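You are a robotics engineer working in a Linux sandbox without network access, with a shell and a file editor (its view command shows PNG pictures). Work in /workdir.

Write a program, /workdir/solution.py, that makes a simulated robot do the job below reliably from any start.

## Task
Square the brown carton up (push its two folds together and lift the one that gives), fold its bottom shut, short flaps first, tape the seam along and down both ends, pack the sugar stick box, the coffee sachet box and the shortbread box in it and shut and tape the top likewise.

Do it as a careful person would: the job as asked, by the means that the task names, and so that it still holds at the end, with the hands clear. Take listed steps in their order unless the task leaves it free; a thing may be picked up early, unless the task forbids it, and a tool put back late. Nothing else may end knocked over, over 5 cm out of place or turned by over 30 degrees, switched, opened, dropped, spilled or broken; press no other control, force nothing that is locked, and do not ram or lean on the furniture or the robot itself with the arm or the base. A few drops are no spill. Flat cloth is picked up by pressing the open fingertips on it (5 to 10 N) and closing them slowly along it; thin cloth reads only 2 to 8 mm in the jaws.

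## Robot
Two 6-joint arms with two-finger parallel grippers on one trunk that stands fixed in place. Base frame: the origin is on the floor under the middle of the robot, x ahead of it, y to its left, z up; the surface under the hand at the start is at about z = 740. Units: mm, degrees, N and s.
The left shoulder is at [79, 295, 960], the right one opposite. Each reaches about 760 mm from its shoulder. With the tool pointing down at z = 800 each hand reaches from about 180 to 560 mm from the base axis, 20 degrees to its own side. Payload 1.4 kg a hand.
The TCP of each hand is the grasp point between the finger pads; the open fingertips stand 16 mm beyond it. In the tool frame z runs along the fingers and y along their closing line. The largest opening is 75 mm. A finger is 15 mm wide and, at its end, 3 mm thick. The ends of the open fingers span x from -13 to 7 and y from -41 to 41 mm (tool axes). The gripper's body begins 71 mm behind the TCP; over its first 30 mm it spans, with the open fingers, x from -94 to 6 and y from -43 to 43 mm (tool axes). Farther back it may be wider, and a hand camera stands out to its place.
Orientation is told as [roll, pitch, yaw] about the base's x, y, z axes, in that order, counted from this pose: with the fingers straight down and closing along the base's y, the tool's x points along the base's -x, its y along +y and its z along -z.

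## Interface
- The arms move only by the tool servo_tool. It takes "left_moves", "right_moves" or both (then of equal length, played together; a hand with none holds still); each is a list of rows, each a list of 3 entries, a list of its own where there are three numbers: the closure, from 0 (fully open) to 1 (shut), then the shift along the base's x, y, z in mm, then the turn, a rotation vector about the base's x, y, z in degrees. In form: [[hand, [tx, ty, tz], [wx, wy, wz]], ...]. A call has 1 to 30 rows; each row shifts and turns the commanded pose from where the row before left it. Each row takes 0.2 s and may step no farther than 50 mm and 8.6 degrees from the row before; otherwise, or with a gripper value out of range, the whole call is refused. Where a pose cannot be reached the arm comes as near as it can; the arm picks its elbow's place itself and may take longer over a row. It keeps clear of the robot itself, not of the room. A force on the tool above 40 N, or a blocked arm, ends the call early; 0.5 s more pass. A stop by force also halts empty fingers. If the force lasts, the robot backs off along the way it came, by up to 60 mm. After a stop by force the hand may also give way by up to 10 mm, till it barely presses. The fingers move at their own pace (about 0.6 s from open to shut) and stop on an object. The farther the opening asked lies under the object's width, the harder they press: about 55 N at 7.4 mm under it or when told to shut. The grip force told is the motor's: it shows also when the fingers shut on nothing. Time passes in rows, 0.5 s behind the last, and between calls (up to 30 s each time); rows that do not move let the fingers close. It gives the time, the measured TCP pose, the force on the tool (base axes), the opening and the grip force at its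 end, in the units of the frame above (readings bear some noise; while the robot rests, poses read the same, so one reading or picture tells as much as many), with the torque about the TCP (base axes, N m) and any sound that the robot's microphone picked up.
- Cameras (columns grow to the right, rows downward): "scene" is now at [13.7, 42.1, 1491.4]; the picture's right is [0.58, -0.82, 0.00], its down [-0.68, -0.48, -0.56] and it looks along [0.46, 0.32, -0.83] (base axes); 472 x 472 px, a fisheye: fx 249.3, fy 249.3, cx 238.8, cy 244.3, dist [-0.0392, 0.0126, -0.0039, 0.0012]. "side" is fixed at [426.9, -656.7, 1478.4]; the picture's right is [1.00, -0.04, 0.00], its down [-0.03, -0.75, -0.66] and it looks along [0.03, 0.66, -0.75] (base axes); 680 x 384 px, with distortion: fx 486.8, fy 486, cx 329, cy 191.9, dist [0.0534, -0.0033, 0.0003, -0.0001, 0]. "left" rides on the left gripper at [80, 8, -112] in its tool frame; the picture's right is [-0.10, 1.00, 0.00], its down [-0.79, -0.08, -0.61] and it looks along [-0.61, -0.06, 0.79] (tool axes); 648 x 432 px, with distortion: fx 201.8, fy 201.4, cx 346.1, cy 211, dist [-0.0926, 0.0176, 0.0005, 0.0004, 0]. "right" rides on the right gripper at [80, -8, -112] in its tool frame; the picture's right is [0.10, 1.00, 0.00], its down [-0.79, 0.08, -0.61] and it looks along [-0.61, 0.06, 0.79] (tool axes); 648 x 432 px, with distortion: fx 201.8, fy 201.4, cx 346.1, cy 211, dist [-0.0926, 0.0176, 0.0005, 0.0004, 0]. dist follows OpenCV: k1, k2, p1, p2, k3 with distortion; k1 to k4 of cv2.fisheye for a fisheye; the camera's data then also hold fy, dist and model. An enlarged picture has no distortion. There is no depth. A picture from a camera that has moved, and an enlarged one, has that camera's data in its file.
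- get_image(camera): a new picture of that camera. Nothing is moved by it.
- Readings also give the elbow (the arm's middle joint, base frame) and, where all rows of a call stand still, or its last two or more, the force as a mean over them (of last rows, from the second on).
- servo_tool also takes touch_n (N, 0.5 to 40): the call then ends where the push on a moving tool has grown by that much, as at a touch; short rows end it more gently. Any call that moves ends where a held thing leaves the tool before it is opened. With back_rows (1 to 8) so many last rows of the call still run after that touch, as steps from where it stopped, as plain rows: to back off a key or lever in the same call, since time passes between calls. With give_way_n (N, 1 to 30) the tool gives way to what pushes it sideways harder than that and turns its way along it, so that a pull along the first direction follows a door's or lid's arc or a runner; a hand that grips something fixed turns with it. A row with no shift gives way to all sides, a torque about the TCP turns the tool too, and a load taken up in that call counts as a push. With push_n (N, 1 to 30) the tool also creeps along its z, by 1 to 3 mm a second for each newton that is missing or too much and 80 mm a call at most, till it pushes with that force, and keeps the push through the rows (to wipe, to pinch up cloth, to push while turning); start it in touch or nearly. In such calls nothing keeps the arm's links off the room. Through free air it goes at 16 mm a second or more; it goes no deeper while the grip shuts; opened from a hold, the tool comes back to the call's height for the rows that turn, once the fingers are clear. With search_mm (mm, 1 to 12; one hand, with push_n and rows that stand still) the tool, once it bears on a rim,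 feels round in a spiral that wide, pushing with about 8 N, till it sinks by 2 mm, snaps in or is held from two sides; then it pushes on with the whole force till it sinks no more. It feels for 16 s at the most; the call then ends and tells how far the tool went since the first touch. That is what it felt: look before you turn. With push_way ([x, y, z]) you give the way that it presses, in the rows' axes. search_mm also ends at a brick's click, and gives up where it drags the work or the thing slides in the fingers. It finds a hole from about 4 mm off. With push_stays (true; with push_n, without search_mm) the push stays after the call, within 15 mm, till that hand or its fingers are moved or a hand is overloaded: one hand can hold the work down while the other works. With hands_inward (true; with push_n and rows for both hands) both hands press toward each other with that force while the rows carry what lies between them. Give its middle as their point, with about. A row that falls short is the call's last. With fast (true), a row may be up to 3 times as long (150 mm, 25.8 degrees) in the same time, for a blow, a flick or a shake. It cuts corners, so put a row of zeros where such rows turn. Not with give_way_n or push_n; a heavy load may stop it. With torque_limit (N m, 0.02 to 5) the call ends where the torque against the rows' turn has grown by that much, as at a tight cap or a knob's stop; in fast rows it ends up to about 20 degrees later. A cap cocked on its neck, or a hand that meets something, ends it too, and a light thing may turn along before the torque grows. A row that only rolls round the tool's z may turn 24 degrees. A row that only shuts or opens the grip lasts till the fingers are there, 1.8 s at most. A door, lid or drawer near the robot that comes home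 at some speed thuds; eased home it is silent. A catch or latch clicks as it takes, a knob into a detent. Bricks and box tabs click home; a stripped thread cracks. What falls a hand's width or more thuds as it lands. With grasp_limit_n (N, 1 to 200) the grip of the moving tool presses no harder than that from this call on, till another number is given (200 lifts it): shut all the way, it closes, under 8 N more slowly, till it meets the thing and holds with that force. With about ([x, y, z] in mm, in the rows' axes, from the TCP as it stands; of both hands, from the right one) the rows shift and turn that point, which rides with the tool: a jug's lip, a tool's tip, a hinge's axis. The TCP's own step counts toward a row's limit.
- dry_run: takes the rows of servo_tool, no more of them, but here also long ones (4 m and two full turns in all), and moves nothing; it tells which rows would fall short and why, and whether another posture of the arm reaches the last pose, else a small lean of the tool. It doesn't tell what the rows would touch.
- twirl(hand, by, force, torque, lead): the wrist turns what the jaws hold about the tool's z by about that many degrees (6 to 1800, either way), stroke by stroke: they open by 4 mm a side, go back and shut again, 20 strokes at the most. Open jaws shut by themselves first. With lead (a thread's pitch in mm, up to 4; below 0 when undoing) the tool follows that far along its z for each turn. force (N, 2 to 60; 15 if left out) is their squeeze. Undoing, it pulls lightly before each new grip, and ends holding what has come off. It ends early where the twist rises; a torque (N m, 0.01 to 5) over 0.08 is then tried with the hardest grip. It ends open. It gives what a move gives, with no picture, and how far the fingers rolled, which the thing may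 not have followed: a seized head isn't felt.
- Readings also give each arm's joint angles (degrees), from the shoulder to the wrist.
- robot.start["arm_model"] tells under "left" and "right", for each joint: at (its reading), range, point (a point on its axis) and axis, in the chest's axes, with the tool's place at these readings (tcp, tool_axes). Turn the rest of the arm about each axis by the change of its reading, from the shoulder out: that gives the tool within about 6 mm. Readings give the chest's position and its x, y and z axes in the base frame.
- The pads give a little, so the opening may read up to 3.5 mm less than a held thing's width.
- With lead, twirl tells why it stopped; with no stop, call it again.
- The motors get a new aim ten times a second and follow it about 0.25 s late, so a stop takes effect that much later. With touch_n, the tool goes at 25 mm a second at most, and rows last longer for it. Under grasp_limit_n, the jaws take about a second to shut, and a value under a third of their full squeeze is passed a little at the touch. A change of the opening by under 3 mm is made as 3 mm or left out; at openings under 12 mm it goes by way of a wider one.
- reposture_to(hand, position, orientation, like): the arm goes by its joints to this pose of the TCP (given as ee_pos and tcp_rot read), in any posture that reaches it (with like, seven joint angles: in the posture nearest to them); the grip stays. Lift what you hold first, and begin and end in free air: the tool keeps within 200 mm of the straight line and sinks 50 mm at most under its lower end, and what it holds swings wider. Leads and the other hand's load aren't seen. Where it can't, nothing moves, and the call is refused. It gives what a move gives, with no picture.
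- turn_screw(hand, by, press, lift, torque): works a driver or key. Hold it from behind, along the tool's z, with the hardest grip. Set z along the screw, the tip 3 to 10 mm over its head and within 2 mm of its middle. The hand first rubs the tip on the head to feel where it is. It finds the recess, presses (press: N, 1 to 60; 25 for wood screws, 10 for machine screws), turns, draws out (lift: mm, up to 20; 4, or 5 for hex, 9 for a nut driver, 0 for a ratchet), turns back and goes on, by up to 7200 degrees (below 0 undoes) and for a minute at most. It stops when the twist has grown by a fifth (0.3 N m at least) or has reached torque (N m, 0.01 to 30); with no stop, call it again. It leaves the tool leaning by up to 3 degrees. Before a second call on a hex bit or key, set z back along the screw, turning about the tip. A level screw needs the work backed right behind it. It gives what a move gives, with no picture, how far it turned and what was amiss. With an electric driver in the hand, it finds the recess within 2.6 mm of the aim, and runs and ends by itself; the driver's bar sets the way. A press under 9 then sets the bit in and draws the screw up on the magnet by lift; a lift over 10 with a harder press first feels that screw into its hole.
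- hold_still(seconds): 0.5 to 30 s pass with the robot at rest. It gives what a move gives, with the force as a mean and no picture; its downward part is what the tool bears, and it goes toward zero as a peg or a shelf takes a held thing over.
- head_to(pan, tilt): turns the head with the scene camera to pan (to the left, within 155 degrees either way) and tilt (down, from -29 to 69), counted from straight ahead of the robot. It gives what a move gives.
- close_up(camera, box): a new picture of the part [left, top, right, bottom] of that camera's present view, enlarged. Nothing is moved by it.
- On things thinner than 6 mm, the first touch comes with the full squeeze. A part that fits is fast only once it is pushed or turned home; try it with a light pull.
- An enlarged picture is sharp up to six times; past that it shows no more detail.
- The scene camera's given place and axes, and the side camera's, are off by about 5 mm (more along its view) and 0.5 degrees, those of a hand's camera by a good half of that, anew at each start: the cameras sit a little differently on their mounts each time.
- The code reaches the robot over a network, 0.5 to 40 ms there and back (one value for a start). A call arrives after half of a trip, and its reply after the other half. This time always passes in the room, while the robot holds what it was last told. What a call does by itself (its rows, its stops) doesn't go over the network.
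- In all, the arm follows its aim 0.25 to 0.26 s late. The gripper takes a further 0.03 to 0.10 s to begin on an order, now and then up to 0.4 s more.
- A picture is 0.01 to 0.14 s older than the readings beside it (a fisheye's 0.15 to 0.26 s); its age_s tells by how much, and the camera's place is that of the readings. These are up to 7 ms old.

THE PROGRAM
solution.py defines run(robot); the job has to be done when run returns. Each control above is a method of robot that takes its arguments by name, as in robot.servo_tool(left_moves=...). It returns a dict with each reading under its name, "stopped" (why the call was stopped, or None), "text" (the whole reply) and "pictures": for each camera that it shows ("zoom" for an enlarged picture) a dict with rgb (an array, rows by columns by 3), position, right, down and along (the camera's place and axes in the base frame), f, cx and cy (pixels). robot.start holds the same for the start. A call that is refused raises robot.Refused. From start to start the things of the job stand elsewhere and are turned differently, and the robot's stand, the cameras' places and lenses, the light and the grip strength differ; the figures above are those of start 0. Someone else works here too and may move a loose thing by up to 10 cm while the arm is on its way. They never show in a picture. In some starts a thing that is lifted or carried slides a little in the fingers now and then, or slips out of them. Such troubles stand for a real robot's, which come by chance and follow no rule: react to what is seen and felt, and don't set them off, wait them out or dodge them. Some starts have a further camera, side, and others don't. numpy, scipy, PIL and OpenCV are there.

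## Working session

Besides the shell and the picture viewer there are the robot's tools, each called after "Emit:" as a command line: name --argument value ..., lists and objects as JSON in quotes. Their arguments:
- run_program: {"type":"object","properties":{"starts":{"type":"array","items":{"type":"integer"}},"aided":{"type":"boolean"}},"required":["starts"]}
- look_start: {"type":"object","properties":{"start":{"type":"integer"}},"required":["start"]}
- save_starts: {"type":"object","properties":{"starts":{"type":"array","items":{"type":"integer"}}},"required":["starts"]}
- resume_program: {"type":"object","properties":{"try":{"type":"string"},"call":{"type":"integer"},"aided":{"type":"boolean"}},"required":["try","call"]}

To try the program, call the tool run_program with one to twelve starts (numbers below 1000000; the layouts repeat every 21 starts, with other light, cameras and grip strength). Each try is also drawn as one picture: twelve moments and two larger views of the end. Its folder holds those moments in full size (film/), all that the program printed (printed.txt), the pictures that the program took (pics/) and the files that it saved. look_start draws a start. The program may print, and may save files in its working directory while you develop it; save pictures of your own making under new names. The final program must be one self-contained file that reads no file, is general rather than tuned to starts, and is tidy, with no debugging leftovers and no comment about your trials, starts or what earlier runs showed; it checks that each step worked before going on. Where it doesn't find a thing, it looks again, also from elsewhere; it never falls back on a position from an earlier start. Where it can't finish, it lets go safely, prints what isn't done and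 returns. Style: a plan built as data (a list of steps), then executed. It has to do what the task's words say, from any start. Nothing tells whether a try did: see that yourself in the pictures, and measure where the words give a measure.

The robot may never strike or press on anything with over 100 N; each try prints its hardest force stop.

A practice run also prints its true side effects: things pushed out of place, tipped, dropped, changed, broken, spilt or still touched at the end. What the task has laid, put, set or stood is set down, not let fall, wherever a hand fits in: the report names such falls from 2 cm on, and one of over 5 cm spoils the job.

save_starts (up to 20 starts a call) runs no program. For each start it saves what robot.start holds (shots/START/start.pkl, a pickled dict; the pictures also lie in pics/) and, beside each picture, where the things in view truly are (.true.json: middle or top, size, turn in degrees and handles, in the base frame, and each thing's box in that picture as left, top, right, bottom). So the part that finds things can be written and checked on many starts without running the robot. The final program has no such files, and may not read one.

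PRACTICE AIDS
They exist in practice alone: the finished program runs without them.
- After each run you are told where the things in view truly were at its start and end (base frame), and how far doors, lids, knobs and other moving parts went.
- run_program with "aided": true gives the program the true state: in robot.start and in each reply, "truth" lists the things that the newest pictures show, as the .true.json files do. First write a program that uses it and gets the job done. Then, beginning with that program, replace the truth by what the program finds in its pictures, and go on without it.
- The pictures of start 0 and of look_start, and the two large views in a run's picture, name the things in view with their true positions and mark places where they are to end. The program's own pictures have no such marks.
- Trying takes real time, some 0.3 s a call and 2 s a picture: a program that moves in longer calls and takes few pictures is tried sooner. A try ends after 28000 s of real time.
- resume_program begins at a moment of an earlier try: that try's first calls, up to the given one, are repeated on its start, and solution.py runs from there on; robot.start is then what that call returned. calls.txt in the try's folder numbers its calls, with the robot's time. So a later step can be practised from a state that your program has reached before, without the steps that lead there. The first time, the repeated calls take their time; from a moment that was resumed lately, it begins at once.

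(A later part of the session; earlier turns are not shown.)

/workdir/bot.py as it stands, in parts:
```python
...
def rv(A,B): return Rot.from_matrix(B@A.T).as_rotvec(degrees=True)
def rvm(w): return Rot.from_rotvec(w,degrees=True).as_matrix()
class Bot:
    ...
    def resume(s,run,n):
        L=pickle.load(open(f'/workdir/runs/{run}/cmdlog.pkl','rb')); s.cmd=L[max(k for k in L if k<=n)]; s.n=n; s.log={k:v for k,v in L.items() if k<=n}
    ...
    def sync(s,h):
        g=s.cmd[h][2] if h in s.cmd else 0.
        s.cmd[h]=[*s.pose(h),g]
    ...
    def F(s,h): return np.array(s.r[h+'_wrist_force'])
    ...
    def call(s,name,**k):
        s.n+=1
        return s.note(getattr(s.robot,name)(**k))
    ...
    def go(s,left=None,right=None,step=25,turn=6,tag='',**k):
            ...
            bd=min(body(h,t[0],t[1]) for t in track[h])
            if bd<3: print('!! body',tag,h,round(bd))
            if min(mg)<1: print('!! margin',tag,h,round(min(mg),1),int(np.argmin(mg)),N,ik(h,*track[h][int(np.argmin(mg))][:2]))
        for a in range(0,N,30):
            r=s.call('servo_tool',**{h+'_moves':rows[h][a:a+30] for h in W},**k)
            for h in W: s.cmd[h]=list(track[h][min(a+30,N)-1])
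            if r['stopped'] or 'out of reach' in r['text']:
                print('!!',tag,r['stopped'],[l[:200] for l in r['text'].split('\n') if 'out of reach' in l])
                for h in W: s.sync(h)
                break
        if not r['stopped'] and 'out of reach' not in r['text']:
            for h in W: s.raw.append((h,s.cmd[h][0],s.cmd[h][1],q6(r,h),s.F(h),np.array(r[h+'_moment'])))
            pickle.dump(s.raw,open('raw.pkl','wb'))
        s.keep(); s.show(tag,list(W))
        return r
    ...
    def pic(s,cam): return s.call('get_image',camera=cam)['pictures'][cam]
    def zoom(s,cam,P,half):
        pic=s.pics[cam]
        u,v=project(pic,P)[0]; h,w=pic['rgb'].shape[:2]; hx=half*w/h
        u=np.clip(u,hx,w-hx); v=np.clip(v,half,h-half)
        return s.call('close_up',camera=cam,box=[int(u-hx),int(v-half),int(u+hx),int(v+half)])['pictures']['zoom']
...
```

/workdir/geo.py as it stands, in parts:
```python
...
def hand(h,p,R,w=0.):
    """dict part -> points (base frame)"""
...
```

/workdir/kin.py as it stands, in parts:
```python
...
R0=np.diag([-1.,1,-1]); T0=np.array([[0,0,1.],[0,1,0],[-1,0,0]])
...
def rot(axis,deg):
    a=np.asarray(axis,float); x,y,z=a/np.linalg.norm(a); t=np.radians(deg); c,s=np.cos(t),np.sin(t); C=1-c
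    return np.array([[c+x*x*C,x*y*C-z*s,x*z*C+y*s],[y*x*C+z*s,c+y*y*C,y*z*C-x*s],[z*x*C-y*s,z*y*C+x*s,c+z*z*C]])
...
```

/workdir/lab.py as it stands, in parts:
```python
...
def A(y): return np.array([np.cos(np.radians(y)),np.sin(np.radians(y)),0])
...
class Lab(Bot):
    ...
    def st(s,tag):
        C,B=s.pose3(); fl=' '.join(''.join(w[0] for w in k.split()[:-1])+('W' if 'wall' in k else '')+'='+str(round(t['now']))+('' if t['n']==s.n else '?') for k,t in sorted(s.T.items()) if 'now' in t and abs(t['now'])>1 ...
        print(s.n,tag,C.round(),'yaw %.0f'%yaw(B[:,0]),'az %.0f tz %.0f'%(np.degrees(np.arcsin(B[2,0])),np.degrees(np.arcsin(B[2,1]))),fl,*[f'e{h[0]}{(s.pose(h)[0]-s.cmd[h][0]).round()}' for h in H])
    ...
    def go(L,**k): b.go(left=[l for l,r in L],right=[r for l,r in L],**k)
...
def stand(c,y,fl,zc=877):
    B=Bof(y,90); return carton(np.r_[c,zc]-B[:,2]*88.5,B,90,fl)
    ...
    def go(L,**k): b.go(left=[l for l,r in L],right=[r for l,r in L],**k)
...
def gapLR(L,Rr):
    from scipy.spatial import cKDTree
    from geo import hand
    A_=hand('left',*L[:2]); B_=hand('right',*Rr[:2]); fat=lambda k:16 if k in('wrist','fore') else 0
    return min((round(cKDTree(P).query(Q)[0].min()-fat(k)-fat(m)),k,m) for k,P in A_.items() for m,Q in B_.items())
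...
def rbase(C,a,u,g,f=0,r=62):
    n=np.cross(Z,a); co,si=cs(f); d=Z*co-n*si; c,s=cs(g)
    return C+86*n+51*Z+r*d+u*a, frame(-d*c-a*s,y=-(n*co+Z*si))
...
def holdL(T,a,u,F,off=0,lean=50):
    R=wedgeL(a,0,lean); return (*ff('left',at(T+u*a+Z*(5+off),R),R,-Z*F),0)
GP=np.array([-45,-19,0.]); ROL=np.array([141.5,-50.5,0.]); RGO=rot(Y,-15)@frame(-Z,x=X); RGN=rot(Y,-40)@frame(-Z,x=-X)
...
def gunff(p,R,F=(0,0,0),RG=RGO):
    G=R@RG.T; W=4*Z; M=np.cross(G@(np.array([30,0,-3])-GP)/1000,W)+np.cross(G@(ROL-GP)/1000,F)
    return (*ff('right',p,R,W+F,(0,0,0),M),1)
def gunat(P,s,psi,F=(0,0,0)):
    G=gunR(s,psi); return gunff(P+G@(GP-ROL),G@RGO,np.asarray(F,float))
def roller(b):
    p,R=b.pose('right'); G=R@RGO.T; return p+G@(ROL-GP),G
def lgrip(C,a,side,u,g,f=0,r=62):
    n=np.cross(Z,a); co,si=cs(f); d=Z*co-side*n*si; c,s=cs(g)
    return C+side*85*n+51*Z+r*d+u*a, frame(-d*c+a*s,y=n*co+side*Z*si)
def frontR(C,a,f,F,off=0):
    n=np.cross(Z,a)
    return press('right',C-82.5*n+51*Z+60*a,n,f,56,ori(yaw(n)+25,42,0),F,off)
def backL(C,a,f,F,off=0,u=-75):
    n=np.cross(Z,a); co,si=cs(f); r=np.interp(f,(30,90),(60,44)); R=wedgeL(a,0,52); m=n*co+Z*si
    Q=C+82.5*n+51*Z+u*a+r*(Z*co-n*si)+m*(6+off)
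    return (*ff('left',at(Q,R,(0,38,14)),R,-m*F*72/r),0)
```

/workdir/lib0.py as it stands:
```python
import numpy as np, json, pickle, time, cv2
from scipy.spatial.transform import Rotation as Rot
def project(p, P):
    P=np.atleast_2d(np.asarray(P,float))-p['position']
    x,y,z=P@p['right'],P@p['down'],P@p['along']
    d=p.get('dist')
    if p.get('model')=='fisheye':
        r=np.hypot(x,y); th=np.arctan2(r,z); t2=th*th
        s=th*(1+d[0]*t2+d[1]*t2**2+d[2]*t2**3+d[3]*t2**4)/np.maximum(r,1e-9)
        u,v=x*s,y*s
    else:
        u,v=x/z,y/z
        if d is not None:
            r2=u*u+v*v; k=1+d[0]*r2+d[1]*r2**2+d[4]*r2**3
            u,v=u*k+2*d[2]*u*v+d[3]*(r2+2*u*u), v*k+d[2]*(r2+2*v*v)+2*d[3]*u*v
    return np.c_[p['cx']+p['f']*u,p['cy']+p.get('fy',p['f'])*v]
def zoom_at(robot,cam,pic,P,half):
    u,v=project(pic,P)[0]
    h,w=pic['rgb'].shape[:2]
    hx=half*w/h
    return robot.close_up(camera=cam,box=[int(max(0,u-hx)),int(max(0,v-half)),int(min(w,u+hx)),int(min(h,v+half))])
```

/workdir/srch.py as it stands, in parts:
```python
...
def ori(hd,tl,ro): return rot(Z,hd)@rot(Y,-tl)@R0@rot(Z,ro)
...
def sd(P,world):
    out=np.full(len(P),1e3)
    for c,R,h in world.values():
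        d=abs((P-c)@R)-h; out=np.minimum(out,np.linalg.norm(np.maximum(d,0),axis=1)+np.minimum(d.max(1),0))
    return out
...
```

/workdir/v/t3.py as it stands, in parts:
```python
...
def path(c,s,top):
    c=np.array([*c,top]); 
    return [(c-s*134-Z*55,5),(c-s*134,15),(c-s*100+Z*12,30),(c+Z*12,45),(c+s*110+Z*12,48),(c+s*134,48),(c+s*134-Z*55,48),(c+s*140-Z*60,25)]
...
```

Emit:
resume_program --try "058_start1" --call 73 --aided true

```text
start 1: the program ran to its end; ended at 367 s after 35 calls; force stops 0; side effects: none; picture: runs/060_start1/film.png
truly, at the start (base frame, mm): brown carton middle [471.0, -60.0, 742.0], turned -88.0 degrees; sugar stick box middle [330.0, 179.0, 758.0], turned 31.0 degrees; brown carton inside top [427.0, -62.0, 828.0], turned -88.0 degrees; coffee sachet box middle [462.0, 197.0, 760.0], turned -97.0 degrees; shortbread box middle [582.0, 190.0, 757.0], turned 12.0 degrees; brown carton left bottom flap middle [380.0, -29.0, 749.0], turned to 0.0 degrees (shut 90.0, open 0.0); brown carton front bottom flap middle [377.0, -64.0, 742.0], turned to 0.0 degrees (shut 90.0, open 0.0); brown carton back bottom flap middle [384.0, -234.0, 752.0], turned to 0.0 degrees (shut 90.0, open 0.0); brown carton left wall middle [470.0, -25.0, 749.0], turned to 2.0 degrees (shut 90.0, open 0.0); brown carton right bottom flap middle [390.0, -269.0, 745.0], turned to -0.0 degrees (shut 90.0, open 0.0); brown carton back wall middle [478.0, -230.0, 752.0], turned to 178.0 degrees (shut 90.0, open 0.0); brown carton left top flap middle [559.0, -21.0, 749.0], turned to 0.0 degrees (shut 90.0, open 0.0); brown carton right wall middle [480.0, -265.0, 745.0], turned to 2.0 degrees (shut 90.0, open 0.0); brown carton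 front top flap middle [565.0, -56.0, 742.0], turned to 0.0 degrees (shut 90.0, open 0.0); brown carton back top flap middle [572.0, -226.0, 752.0], turned to 0.0 degrees (shut 90.0, open 0.0); brown carton right top flap middle [570.0, -261.0, 745.0], turned to -0.0 degrees (shut 90.0, open 0.0)
truly, at the end (base frame, mm): brown carton middle [485.0, -77.0, 876.0], turned -137.0 degrees; sugar stick box middle [330.0, 179.0, 758.0], turned 31.0 degrees; brown carton inside top [544.0, -140.0, 921.0], turned -137.0 degrees; coffee sachet box middle [462.0, 198.0, 760.0], turned -96.0 degrees; shortbread box middle [582.0, 190.0, 757.0], turned 12.0 degrees; brown carton front bottom flap middle [498.0, -91.0, 966.0], turned to 26.9 degrees (shut 90.0, open 0.0); brown carton right bottom flap middle [486.0, -197.0, 925.0], turned to 87.1 degrees (shut 90.0, open 0.0); brown carton left bottom flap middle [599.0, -87.0, 922.0], turned to 91.9 degrees (shut 90.0, open 0.0); brown carton front top flap middle [485.0, -78.0, 783.0], turned to 0.9 degrees (shut 90.0, open 0.0); brown carton right wall middle [453.0, -225.0, 876.0], turned to 88.2 degrees (shut 90.0, open 0.0); red tape gun middle [602.0, -469.0, 769.0], turned 18.0 degrees; brown carton left wall middle [631.0, -59.0, 876.0], turned to 88.2 degrees (shut 90.0, open 0.0); brown carton back bottom flap middle [592.0, -199.0, 969.0], turned to 15.3 degrees (shut 90.0, open 0.0); brown carton back wall middle [600.0, -207.0, 876.0], turned to 91.8 degrees (shut 90.0, open 0.0); brown carton right top flap middle [454.0, -225.0, 787.0], turned to 1.2 degrees (shut 90.0, open 0.0); brown carton left top flap middle [632.0, -58.0, 787.0], turned to -1.0 degrees (shut 90.0, open 0.0)
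truly, parts that move: brown carton left bottom flap turns from 90 (shut) to 0 (open) degrees: 0 at the start, -0.6 to 152.3 on the way, 91.9 at the end; brown carton front bottom flap turns from 90 (shut) to 0 (open) degrees: 0 at the start, -2.4 to 54.5 on the way, 26.9 at the end; brown carton back bottom flap turns from 90 (shut) to 0 (open) degrees: 0 at the start, -3.3 to 40.6 on the way, 15.3 at the end; brown carton left wall turns from 90 (shut) to 0 (open) degrees: 2 at the start, 2 to 92.2 on the way, 88.2 at the end; brown carton right bottom flap turns from 90 (shut) to 0 (open) degrees: -0 at the start, -0 to 89 on the way, 87.1 at the end; brown carton back wall turns from 90 (shut) to 0 (open) degrees: 178 at the start, 87.8 to 178 on the way, 91.8 at the end; brown carton left top flap turns from 90 (shut) to 0 (open) degrees: 0 at the start, -3.9 to 0 on the way, -1 at the end; brown carton right wall turns from 90 (shut) to 0 (open) degrees: 2 at the start, 2 to 92.2 on the way, 88.2 at the end
-89 bb=5 fb=54 lb=93 lW=91 rb=88 el[-9. -3.  5.] er[8. 0. 1.]
82 on it [ 350. -122.  879.] yaw -94 az 0 tz -87 bb=21 bt=8 fb=51 lb=93 lW=92 rb=89 el[-29.   5.  12.] er[10. 13. 34.]
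83 let go [354. -46. 887.] yaw -119 az -4 tz -85 bb=2 bt=-7 fb=39 lb=93 lW=88 rb=88 el[ -8. -16.   7.] er[ 5. 41. 43.]
84 pinned [355. -40. 888.] yaw -117 az -1 tz -84 bb=6 bt=-14 fb=39 lb=93 lW=88 rb=88 el[ -1. -10.   6.] er[ 53.  63. 106.]
86 gripped [424. -87. 890.] yaw -130 az 0 tz -74 bb=28 bt=11 fb=32 lb=93 lW=92 rb=89 rt=3 el[ 3.  5. 30.] er[94. 26. 96.]
88 bent [427. -91. 891.] yaw -130 az 0 tz -73 bb=31 bt=10 fb=39 lb=93 lW=92 rb=89 rt=2 el[ 9. -1. 35.] er[95. 22. 95.]
89 let go [430. -93. 893.] yaw -132 az 0 tz -70 bb=33 bt=10 fb=27 lb=93 lt=-2 lW=92 rb=88 rt=2 el[ 2. -2.  2.] er[95. 19. 93.]
90 behind [432. -97. 894.] yaw -134 az 0 tz -66 bb=37 bt=9 fb=29 lb=93 lt=-2 lW=92 rb=88 rt=2 el[4. 4. 5.] er[96. 15. 89.]
91 50 [433. -98. 894.] yaw -134 az 0 tz -65 bb=38 bt=9 fb=40 lb=93 lt=-3 lW=92 rb=89 rt=2 el[54. -3. 55.] er[97. 13. 88.]
92 70 [ 434. -100.  894.] yaw -134 az 0 tz -65 bb=38 bt=9 fb=48 lb=93 lt=-3 lW=92 rb=89 rt=2 el[ 58. -13.  76.] er[97. 13. 88.]
93 90 [ 436. -103.  895.] yaw -135 az 0 tz -63 bb=41 bt=9 fb=51 lb=93 lt=-4 lW=92 rb=89 rt=2 el[ 54. -31.  96.] er[97. 10. 85.]
!!  stopped in row 2 (left hand): the arm was blocked; the commanded pose is now the measured one []
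94 hold [ 450. -107.  898.] yaw -135 az -1 tz -66 bb=38 bt=8 fb=30 lb=92 lW=92 rb=89 el[0. 0. 0.] er[111.   5.  97.]
95 flat [ 542. -142.  876.] yaw -137 az 0 tz -90 bb=15 bt=8? fb=27 lb=92 lW=88 rb=87 el[ -5.   8. -12.] er[94. 12. 83.]
[{'name': 'red tape gun', 'centre': [602.0, -469.0, 769.0], 'size': [307.0, 125.0, 58.0], 'yaw': 18.0, 'tilt': 0, 'foot_top_z': [740.0, 798.0], 'handles': [[518.0, -515.0, 769.0]], 'n': 98}]
0.0
[{'name': 'red tape gun', 'centre': [602.0, -469.0, 769.0], 'size': [307.0, 125.0, 58.0], 'yaw': 18.0, 'tilt': 0, 'foot_top_z': [740.0, 798.0], 'handles': [[518.0, -515.0, 769.0]], 'n': 103}]
!!  None ['right hand out of reach, approached as far as the arm can: row 17 (row 17: joint 4 at its end (1 is at the shoulder); short by 2.0 mm and 8.0 degrees)']
0.0
[{'name': 'red tape gun', 'centre': [602.0, -469.0, 769.0], 'size': [307.0, 125.0, 58.0], 'yaw': 18.0, 'tilt': 0, 'foot_top_z': [740.0, 798.0], 'handles': [[518.0, -515.0, 769.0]], 'n': 108}]
108 gun up [ 542. -142.  876.] yaw -137 az 0 tz -90 bb=15 bt=2? fb=27 lb=92 lW=88 rb=87 el[ -6.   8. -14.] er[-0. -3. -3.]
```

```bash
cd /workdir; head -12 runs/060_start1/printed.txt | cut -c1-250; cat runs/060_start1/calls.txt | sed -n 72,86p
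```

```text
75 held [387. -44. 877.] yaw -86 az 0 tz -90 bb=-3 lb=152 lW=88 rb=87 el[  6. -13.   7.] er[ 1. -0. -2.]
76 released [386. -44. 877.] yaw -86 az 0 tz -90 bb=-3 lb=94 lW=88 rb=87 el[ 2. -1. -1.] er[ 1. -0. -2.]
78 gripped [386. -44. 877.] yaw -86 az 0 tz -90 bb=-3 fb=-2 lb=93 lW=88 rb=87 el[ 0. -2.  3.] er[ 0. -0. -2.]
!! margin  right -15.8 5 14 [  2.3  43.2  40.6 103.8  35.  -89.5]
!!  None ['right hand out of reach, approached as far as the arm can: row 5 (row 5: joint 4 at its end (1 is at the shoulder); short by 21.0 mm and 0.0 degrees)']
79 right off [385. -46. 877.] yaw -88 az 0 tz -90 fb=-2 lb=93 lW=88 rb=87 el[ 0. -2.  3.] er[0. 0. 0.]
80 placed [ 405. -116.  877.] yaw -73 az 0 tz -89 bb=6 lb=93 lW=92 rb=87 el[-11.  -1.   2.] er[ 8. -2. -1.]
81 bent [ 402. -118.  878.] yaw -74 az 1 tz -89 bb=5 fb=54 lb=93 lW=91 rb=88 el[-9. -3.  5.] er[8. 0. 1.]
82 on it [ 350. -122.  879.] yaw -94 az 0 tz -87 bb=21 bt=8 fb=51 lb=93 lW=92 rb=89 el[-29.   5.  12.] er[10. 13. 34.]
83 let go [354. -46. 887.] yaw -119 az -4 tz -85 bb=2 bt=-7 fb=39 lb=93 lW=88 rb=88 el[ -8. -16.   7.] er[ 5. 41. 43.]
84 pinned [355. -40. 888.] yaw -117 az -1 tz -84 bb=6 bt=-14 fb=39 lb=93 lW=88 rb=88 el[ -1. -10.   6.] er[ 53.  63. 106.]
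86 gripped [424. -87. 890.] yaw -130 az 0 tz -74 bb=28 bt=11 fb=32 lb=93 lW=92 rb=89 rt=3 el[ 3.  5. 30.] er[94. 26. 96.]
72 247.6 s servo_tool
73 263.1 s hold_still
74 264.4 s servo_tool
75 279.9 s hold_still
76 284.5 s servo_tool
77 287.0 s servo_tool
78 288.5 s servo_tool
79 290.3 s servo_tool
80 293.1 s servo_tool
81 297.5 s servo_tool
82 300.4 s servo_tool
83 302.4 s servo_tool
84 305.5 s servo_tool
85 308.7 s servo_tool
86 319.2 s servo_tool
```

View /workdir/runs/060_start1/film.png

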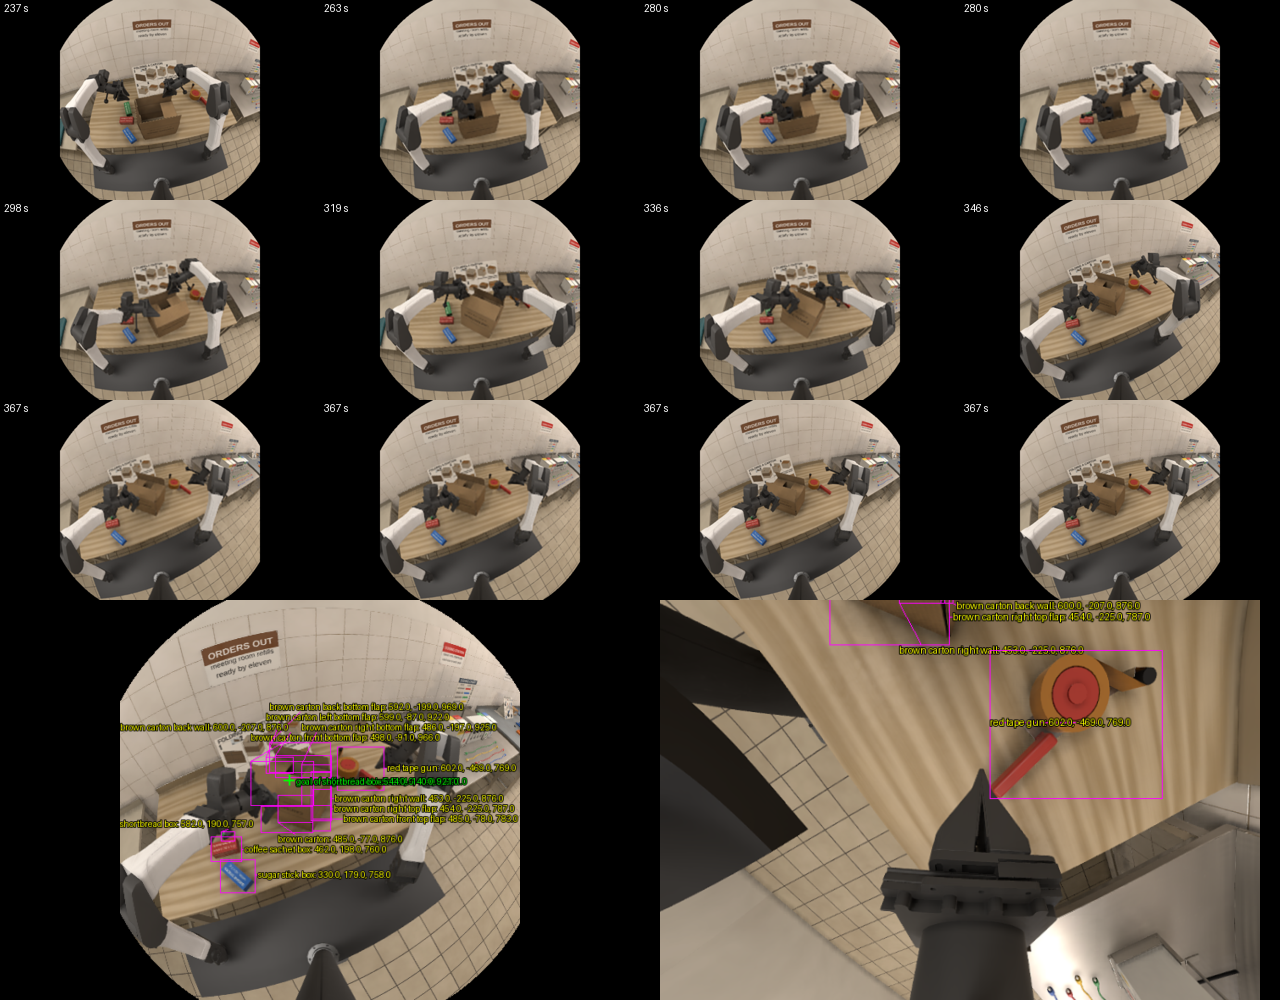

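```bash
cd /workdir; python3 - <<'E'
s=open('bot.py').read()
s=s.replace("""                for h in W: s.sync(h)
                break""","""                for h in (H if r['stopped'] else W): s.sync(h)
                break""")
open('bot.py','w').write(s)
E
cat > dry.py <<'E'
import sys,runpy; sys.path.insert(0,'/workdir')
import lab,bot; from lab import *
from geo import hand
from srch import sd
class Fake:
    def __init__(s):
        s.start={'pictures':{},'text':'','stopped':None,'time_s':0}
        for h in H: s.start.update({h+'_ee_pos':[0,0,0],h+'_tcp_rot':[0,0,0],h+'_grip_width':0,h+'_wrist_force':[0,0,0],h+'_moment':[0,0,0],h+'_joint angles':[0]*7})
    def __getattr__(s,n):
        def f(**k):
            global T
            if n=='servo_tool':
                T+=.5+.2*max(len(k.get(h+'_moves',[])) for h in H); b=BOT[0]; cur={h:list(b.cmd[h]) for h in H}; worst=(99,); hit={}
                for i in range(max(len(k.get(h+'_moves',[])) for h in H)):
                    for h in H:
                        if h+'_moves' in k:
                            g,d,w=k[h+'_moves'][i]; cur[h]=[cur[h][0]+d,rvm(w)@cur[h][1],g]
                            if getattr(b,'world',None):
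                                for nm,P in hand(h,*cur[h][:2],75*(1-g)).items():
                                    for wn,bx in b.world.items():
                                        v=sd(P,{0:bx}).min()
                                        if v<4 and 'tip' not in nm and not (nm[0]=='f' and nm!='fore' and v>-99 and wn in b.touchy): hit[h[0]+nm+'/'+wn]=min(hit.get(h[0]+nm+'/'+wn,99),round(v))
                    worst=min(worst,gapLR(cur['left'],cur['right']))
                if worst[0]<35: print('   gap',worst)
                if hit: print('   hit',hit)
            if n=='hold_still': T+=k['seconds']
            return dict(s.start,pictures={k.get('camera'):None,'zoom':None})
        return f
T=0; BOT=[]
_i=Lab.__init__
def init(s,r): _i(s,r); BOT.append(s); s.touchy=('fb','bb','lb','rb')
Lab.__init__=init; Lab.st=lambda s,tag:print(s.n,tag,'t=%.0f'%T); Lab.keep=lambda s:None; Lab.zoom=lambda *a:None; Lab.dry=True
lab.frame2=lambda b:b.nom
bot.pickle.dump=lambda *a:None
runpy.run_path('solution.py')['run'](Fake())
E
cat > solution.py <<'E'
import sys; sys.path.insert(0,'/workdir')
from lab import *
def run(robot):
    b=Lab(robot); b.resume('060_start1',78)
    C=np.array([380,-40,877.]); a=A(-88); n=np.cross(Z,a); b.world=stand(C[:2],-88,dict(lb=88,rb=88,bb=-4))
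    G=lambda f:lgrip(C,a,-1,-88,68,f)
    p,R=rbase(C,a,70,55,-8); p2,R2=rbase(C,a,70,65,0); b.go(right=[(p,R,.5),(p,R,.5),(p2+a*80-Z*10,R2,.5),(p2+a*100-n*90-Z*10,ori(70,60,0),.5),(np.array([330,-300,1010.]),ori(45,42,0),1)],turn=8); b.st('right off')
    C=np.array([420,-110,877.]); a=A(-70); n=np.cross(Z,a); b.world=None
    b.go(left=(*G(0),1),step=10,turn=3); b.st('placed')
    b.go(left=[(*G(f),1) for f in np.linspace(0,58,7)],turn=4); b.st('bent')
    Q=lambda *k:frontR(C,a,*k); b.world=stand(C[:2],-70,dict(lb=88,rb=88,fb=58))
    b.go(right=[Q(50,0,40),Q(58,0,6),Q(60,2)],step=15,turn=8); b.st('on it')
    p,R=G(58); b.go(left=[(p,R,.6),(p,R,.6),(p-R[:,2]*90,R,.6)]); b.st('let go')
    b.go(right=[Q(65,5),Q(75,6),Q(90,6),Q(90,12)],step=8); b.st('pinned')
    G=lambda f:lgrip(C,a,1,-85,60,f); b.world=stand(C[:2],-70,dict(lb=88,rb=88,fb=90))
    p,R=G(0); b.go(left=[(p-R[:,2]*110,R,0),(p,R,0)],step=25,turn=8); b.go(left=[(p,R,.5),(p,R,1)]); b.st('gripped'); b.world=None
    b.go(left=[(*G(f),1) for f in np.linspace(0,62,7)],turn=4); b.call('hold_still',seconds=4); b.st('bent')
    p,R=G(35); b.go(left=[(p,R,1),(p,R,.6),(p,R,.6),(p-R[:,2]*90,R,.6)],turn=8); b.st('let go')
    P=lambda *k:backL(C,a,*k); b.world=stand(C[:2],-70,dict(lb=88,rb=88,fb=90,bb=33))
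    p,R,_=P(32,0,20); b.go(left=[(p-a*70+Z*20,R,0),(p,R,0)],step=25,turn=8); b.st('behind'); b.world=None
    for f0 in (50,70,90): b.go(left=[P(f0-15,4),P(f0,6)],step=8); b.st(f0)
    T=C+Z*54.5; b.go(left=holdL(T,a,-75,14,0,52)); b.st('hold'); b.world=stand(C[:2],-70,dict(lb=88,rb=88,fb=90,bb=90))
    b.go(right=[Q(80,0,20),Q(60,0,40),(np.array([380,-400,980.]),ori(18,40,0),0)],step=30,turn=8); b.st('flat')
    b.call('head_to',pan=-25,tilt=55); b.pic('scene'); b.pic('right'); print([t for k,t in b.T.items() if 'tape' in k])
    c=np.array([602,-469,768.]); B=rot(Z,18); G=c+B@GP; R=B@RGN
    b.go(right=[(G-R[:,2]*80,R,.2),(G,R,.2)],step=25); b.go(right=[(None,None,.6),(None,None,1)]); print(b.r['right_grip_width'])
    G2=np.array([450,-470,768.]); B2=rot(Z,55)
    b.go(right=[gunff(G+Z*15,R,RG=RGN),gunff(G2+Z*15,B2@RGN,RG=RGN),(G2,B2@RGN,1)],step=20,turn=5)
    R=B2@RGN; R2=B2@RGO; b.go(right=[(G2,R,.3),(G2,R,.3),(G2+Z*90,R,.3)]); b.pic('right'); print([t for k,t in b.T.items() if 'tape' in k])
    b.go(right=[(G2+Z*100,ori(20,25,0),.3),(G2+Z*100,ori(-35,20,0),.3),(G2+Z*100,rot(Z,-80)@R0,.3),(G2+Z*90,R2,.3),(G2,R2,.3)],turn=8.5)
    b.go(right=[(None,None,.6),(None,None,1)]); print(b.r['right_grip_width'])
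    b.go(right=[gunff(G2+Z*40,R2),gunff(G2+Z*100,R2)],step=20); b.pic('scene'); b.pic('right'); print([t for k,t in b.T.items() if 'tape' in k]); b.st('gun up')
E
python3 dry.py
```

```text
79 right off t=4
80 placed t=6
81 bent t=10
82 on it t=13
   hit {'lrail/bb': 2}
83 let go t=15
   hit {'rf+/fW': -2, 'rf-/fW': -2}
84 pinned t=18
86 gripped t=22
88 bent t=31
89 let go t=33
90 behind t=35
91 50 t=38
92 70 t=40
93 90 t=42
94 hold t=43
   hit {'rf+/fW': -2, 'rf-/fW': -2}
95 flat t=46
[]
0
[]
0
[]
108 gun up t=64
```

Emit:
resume_program --try "060_start1" --call 78 --aided true

```text
start 1: the program ran to its end; ended at 358 s after 30 calls; force stops 0; side effects: order carton back bottom is still touched; order carton front bottom is still touched; order gun is still touched; picture: runs/061_start1/film.png
truly, at the start (base frame, mm): brown carton middle [471.0, -60.0, 742.0], turned -88.0 degrees; sugar stick box middle [330.0, 179.0, 758.0], turned 31.0 degrees; brown carton inside top [427.0, -62.0, 828.0], turned -88.0 degrees; coffee sachet box middle [462.0, 197.0, 760.0], turned -97.0 degrees; shortbread box middle [582.0, 190.0, 757.0], turned 12.0 degrees; brown carton left bottom flap middle [380.0, -29.0, 749.0], turned to 0.0 degrees (shut 90.0, open 0.0); brown carton front bottom flap middle [377.0, -64.0, 742.0], turned to 0.0 degrees (shut 90.0, open 0.0); brown carton back bottom flap middle [384.0, -234.0, 752.0], turned to 0.0 degrees (shut 90.0, open 0.0); brown carton left wall middle [470.0, -25.0, 749.0], turned to 2.0 degrees (shut 90.0, open 0.0); brown carton right bottom flap middle [390.0, -269.0, 745.0], turned to -0.0 degrees (shut 90.0, open 0.0); brown carton back wall middle [478.0, -230.0, 752.0], turned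 to 178.0 degrees (shut 90.0, open 0.0); brown carton left top flap middle [559.0, -21.0, 749.0], turned to 0.0 degrees (shut 90.0, open 0.0); brown carton right wall middle [480.0, -265.0, 745.0], turned to 2.0 degrees (shut 90.0, open 0.0); brown carton front top flap middle [565.0, -56.0, 742.0], turned to 0.0 degrees (shut 90.0, open 0.0); brown carton back top flap middle [572.0, -226.0, 752.0], turned to 0.0 degrees (shut 90.0, open 0.0); brown carton right top flap middle [570.0, -261.0, 745.0], turned to -0.0 degrees (shut 90.0, open 0.0)
truly, at the end (base frame, mm): brown carton middle [345.0, -139.0, 876.0], turned -68.0 degrees; sugar stick box middle [330.0, 179.0, 758.0], turned 31.0 degrees; brown carton inside top [425.0, -106.0, 921.0], turned -68.0 degrees; coffee sachet box middle [462.0, 198.0, 760.0], turned -96.0 degrees; brown carton left bottom flap middle [395.0, -35.0, 921.0], turned to 92.7 degrees (shut 90.0, open 0.0); red tape gun middle [460.0, -423.0, 863.0], turned 58.0 degrees; brown carton left wall middle [380.0, 5.0, 876.0], turned to 88.7 degrees (shut 90.0, open 0.0); brown carton front bottom flap middle [385.0, -122.0, 927.0], turned to 90.3 degrees (shut 90.0, open 0.0); brown carton back bottom flap middle [467.0, -93.0, 931.0], turned to 85.0 degrees (shut 90.0, open 0.0); brown carton back wall middle [507.0, -76.0, 876.0], turned to 91.3 degrees (shut 90.0, open 0.0); brown carton right bottom flap middle [456.0, -180.0, 922.0], turned to 90.8 degrees (shut 90.0, open 0.0); brown carton left top flap middle [380.0, 5.0, 786.0], turned to -0.0 degrees (shut 90.0, open 0.0); brown carton front top flap middle [349.0, -137.0, 783.0], turned to 5.4 degrees (shut 90.0, open 0.0); brown carton back top flap middle [507.0, -76.0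, 783.0], turned to -0.4 degrees (shut 90.0, open 0.0); brown carton right wall middle [472.0, -220.0, 876.0], turned to 88.7 degrees (shut 90.0, open 0.0); brown carton right top flap middle [472.0, -220.0, 786.0], turned to 0.0 degrees (shut 90.0, open 0.0)
truly, parts that move: brown carton left bottom flap turns from 90 (shut) to 0 (open) degrees: 0 at the start, 0 to 152.3 on the way, 92.7 at the end; brown carton front bottom flap turns from 90 (shut) to 0 (open) degrees: 0 at the start, -2.4 to 90.4 on the way, 90.3 at the end; brown carton back bottom flap turns from 90 (shut) to 0 (open) degrees: 0 at the start, -3.3 to 85.1 on the way, 85 at the end; brown carton left wall turns from 90 (shut) to 0 (open) degrees: 2 at the start, 2 to 91.2 on the way, 88.7 at the end; brown carton right bottom flap turns from 90 (shut) to 0 (open) degrees: -0 at the start, -0 to 91 on the way, 90.8 at the end; brown carton back wall turns from 90 (shut) to 0 (open) degrees: 178 at the start, 88.8 to 178 on the way, 91.3 at the end; brown carton left top flap turns from 90 (shut) to 0 (open) degrees: 0 at the start, 0 to 0 on the way, -0 at the end; brown carton right wall turns from 90 (shut) to 0 (open) degrees: 2 at the start, 2 to 91.2 on the way, 88.7 at the end
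79 right off [384. -46. 877.] yaw -88 az 0 tz -90 fb=-2 lb=93 lW=88 rb=87 el[ 0. -2.  2.] er[-0. -2. -4.]
80 placed [ 425. -108.  877.] yaw -70 az 0 tz -90 fb=-2 lb=93 lW=88 rb=87 el[1. 4. 2.] er[-0. -3. -3.]
81 bent [ 424. -113.  880.] yaw -70 az 2 tz -88 fb=53 lb=93 lW=91 rb=88 el[ 5. -0.  7.] er[-0. -3. -3.]
82 on it [ 426. -113.  878.] yaw -69 az 1 tz -89 fb=53 lb=93 lW=90 rb=87 el[ 6. -0.  7.] er[-1. -0.  6.]
83 let go [ 433. -106.  876.] yaw -69 az 0 tz -90 bt=2 fb=44 lb=93 lW=88 rb=87 el[ 1. -2. -1.] er[0. 0. 7.]
84 pinned [ 430. -108.  876.] yaw -68 az 0 tz -90 fb=90 ft=4 lb=93 lW=88 rb=90 el[ 1. -1. -1.] er[49. 16. 49.]
86 gripped [ 428. -108.  876.] yaw -68 az 0 tz -90 bb=2 fb=90 ft=4 lb=93 lW=88 rb=91 el[3. 4. 0.] er[49. 16. 49.]
88 bent [ 428. -106.  876.] yaw -68 az 0 tz -90 bb=62 fb=90 ft=4 lb=93 lW=89 rb=91 el[ 4.  6. -2.] er[49. 16. 49.]
89 let go [ 428. -107.  876.] yaw -68 az 0 tz -90 bb=34 fb=90 ft=4 lb=93 lW=89 rb=91 el[ 3. -4.  2.] er[49. 16. 49.]
90 behind [ 428. -107.  876.] yaw -68 az 0 tz -90 bb=34 fb=90 ft=4 lb=93 lW=89 rb=91 el[0. 2. 0.] er[49. 16. 49.]
91 50 [ 427. -107.  876.] yaw -68 az 0 tz -90 bb=62 fb=90 ft=4 lb=93 lW=89 rb=91 el[35. -4. 29.] er[49. 16. 49.]
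92 70 [ 427. -107.  876.] yaw -68 az 0 tz -90 bb=79 fb=90 ft=4 lb=93 lW=89 rb=91 el[ 32. -14.  40.] er[49. 16. 49.]
93 90 [ 427. -107.  876.] yaw -68 az 0 tz -90 bb=85 fb=90 ft=4 lb=93 lW=89 rb=91 el[ 30. -25.  54.] er[49. 16. 49.]
94 hold [ 427. -107.  876.] yaw -68 az 0 tz -90 bb=85 fb=90 ft=4 lb=93 lW=89 rb=91 el[ 42. -39.  68.] er[49. 16. 49.]
95 flat [ 426. -108.  876.] yaw -68 az 0 tz -90 bb=85 fb=90 ft=6 lb=93 lW=89 rb=91 el[ 42. -39.  68.] er[-2.  0. -4.]
[]
21.8
[{'name': 'red tape gun', 'centre': [464.0, -424.0, 769.0], 'size': [307.0, 125.0, 58.0], 'yaw': 57.0, 'tilt': 0, 'foot_top_z': [740.0, 798.0], 'handles': [[427.0, -512.0, 769.0]], 'n': 103}]
21.8
[{'name': 'red tape gun', 'centre': [460.0, -423.0, 863.0], 'size': [307.0, 125.0, 58.0], 'yaw': 58.0, 'tilt': 1, 'foot_top_z': [831.0, 895.0], 'handles': [[425.0, -512.0, 864.0]], 'n': 108}]
108 gun up [ 426. -108.  876.] yaw -68 az 0 tz -90 bb=85 fb=90 ft=5 lb=93 lW=89 rb=91 el[ 42. -39.  68.] er[ -7.  -6. -20.]
```

```bash
cd /workdir; head -8 runs/061_start1/printed.txt | cut -c1-200
```

```text
79 right off [384. -46. 877.] yaw -88 az 0 tz -90 fb=-2 lb=93 lW=88 rb=87 el[ 0. -2.  2.] er[-0. -2. -4.]
80 placed [ 425. -108.  877.] yaw -70 az 0 tz -90 fb=-2 lb=93 lW=88 rb=87 el[1. 4. 2.] er[-0. -3. -3.]
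81 bent [ 424. -113.  880.] yaw -70 az 2 tz -88 fb=53 lb=93 lW=91 rb=88 el[ 5. -0.  7.] er[-0. -3. -3.]
82 on it [ 426. -113.  878.] yaw -69 az 1 tz -89 fb=53 lb=93 lW=90 rb=87 el[ 6. -0.  7.] er[-1. -0.  6.]
83 let go [ 433. -106.  876.] yaw -69 az 0 tz -90 bt=2 fb=44 lb=93 lW=88 rb=87 el[ 1. -2. -1.] er[0. 0. 7.]
84 pinned [ 430. -108.  876.] yaw -68 az 0 tz -90 fb=90 ft=4 lb=93 lW=88 rb=90 el[ 1. -1. -1.] er[49. 16. 49.]
86 gripped [ 428. -108.  876.] yaw -68 az 0 tz -90 bb=2 fb=90 ft=4 lb=93 lW=88 rb=91 el[3. 4. 0.] er[49. 16. 49.]
88 bent [ 428. -106.  876.] yaw -68 az 0 tz -90 bb=62 fb=90 ft=4 lb=93 lW=89 rb=91 el[ 4.  6. -2.] er[49. 16. 49.]
```

```bash
cd /workdir
cat >> lab.py <<'E'
def gunlook(b,tag='',cams=('scene',),half=45):
    P,G=roller(b); T,a=b.nomT; n=np.cross(Z,a)
    for c in cams:
        b.pic(c); b.zoom(c,P,half)
    t=b.T.get('red tape gun',{}); b.st(f"{tag} roller(u,n,z)={np.array([(P-T)@a,(P-T)@n,(P-T)[2]])} psi={np.degrees(np.arctan2(G[:,0]@a,-G[2,0])):.0f} F{b.F('right')}")
    print('    ',[(k,{q:v for q,v in t.items() if q not in('handles','name','size','box')}) for k,t in b.T.items() if 'tape' in k and t['n']>=b.n-2])
E
cat > solution.py <<'E'
import sys; sys.path.insert(0,'/workdir')
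from lab import *
def run(robot):
    b=Lab(robot); b.resume('061_start1',108)
    a=A(-68); n=np.cross(Z,a); T=np.array([426,-108,931.]); s=-a; b.nomT=T,a
    b.world=stand(T[:2],-68,dict(lb=88,rb=88,fb=90,bb=90))
    b.call('head_to',pan=-25,tilt=50)
    g=lambda u,z,psi,F=(0,0,0):gunat(T+u*a+z*Z,s,psi,F)
    p,R,_=b.cmd['right']; p2,R2,_=g(200,-40,5)
    b.go(right=[(np.array([400,-440,960.]),rvm(rv(R,R2)*.3)@R,1),(p2,R2,1)],step=25,turn=6); gunlook(b,'beside',('scene','side'),60)
    b.go(right=g(150,-55,5),step=15); gunlook(b,'near')
    b.go(right=[g(132,-55,5),g(132,-55,5,s*4)],step=6); gunlook(b,'touch')
    b.go(right=[g(132,-30,8,s*4),g(132,-5,12,s*4)],step=6); gunlook(b,'up',('scene','side'))
    b.go(right=[g(128,8,15,(s-Z)*3),g(115,12,20,-Z*6),g(70,12,30,-Z*6)],step=6); gunlook(b,'on top',('scene','side'))
    b.go(right=[g(10,12,30,-Z*6)],step=8); gunlook(b,'mid',('scene','side'),60)
E
python3 dry.py; ls shots/1/pics
```

```text
112 beside roller(u,n,z)=[-356.4 -509.8 -979.3] psi=-54 F[0 0 0] t=6
     []
114 near roller(u,n,z)=[-356.4 -509.8 -979.3] psi=-54 F[0 0 0] t=8
     []
116 touch roller(u,n,z)=[-356.4 -509.8 -979.3] psi=-54 F[0 0 0] t=10
     []
119 up roller(u,n,z)=[-356.4 -509.8 -979.3] psi=-54 F[0 0 0] t=12
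     []
122 on top roller(u,n,z)=[-356.4 -509.8 -979.3] psi=-54 F[0 0 0] t=17
     []
125 mid roller(u,n,z)=[-356.4 -509.8 -979.3] psi=-54 F[0 0 0] t=19
     []
000_left.json
000_left.png
000_left.true.json
000_right.json
000_right.png
000_right.true.json
000_scene.json
000_scene.png
000_scene.true.json
000_side.json
000_side.png
000_side.true.json
```

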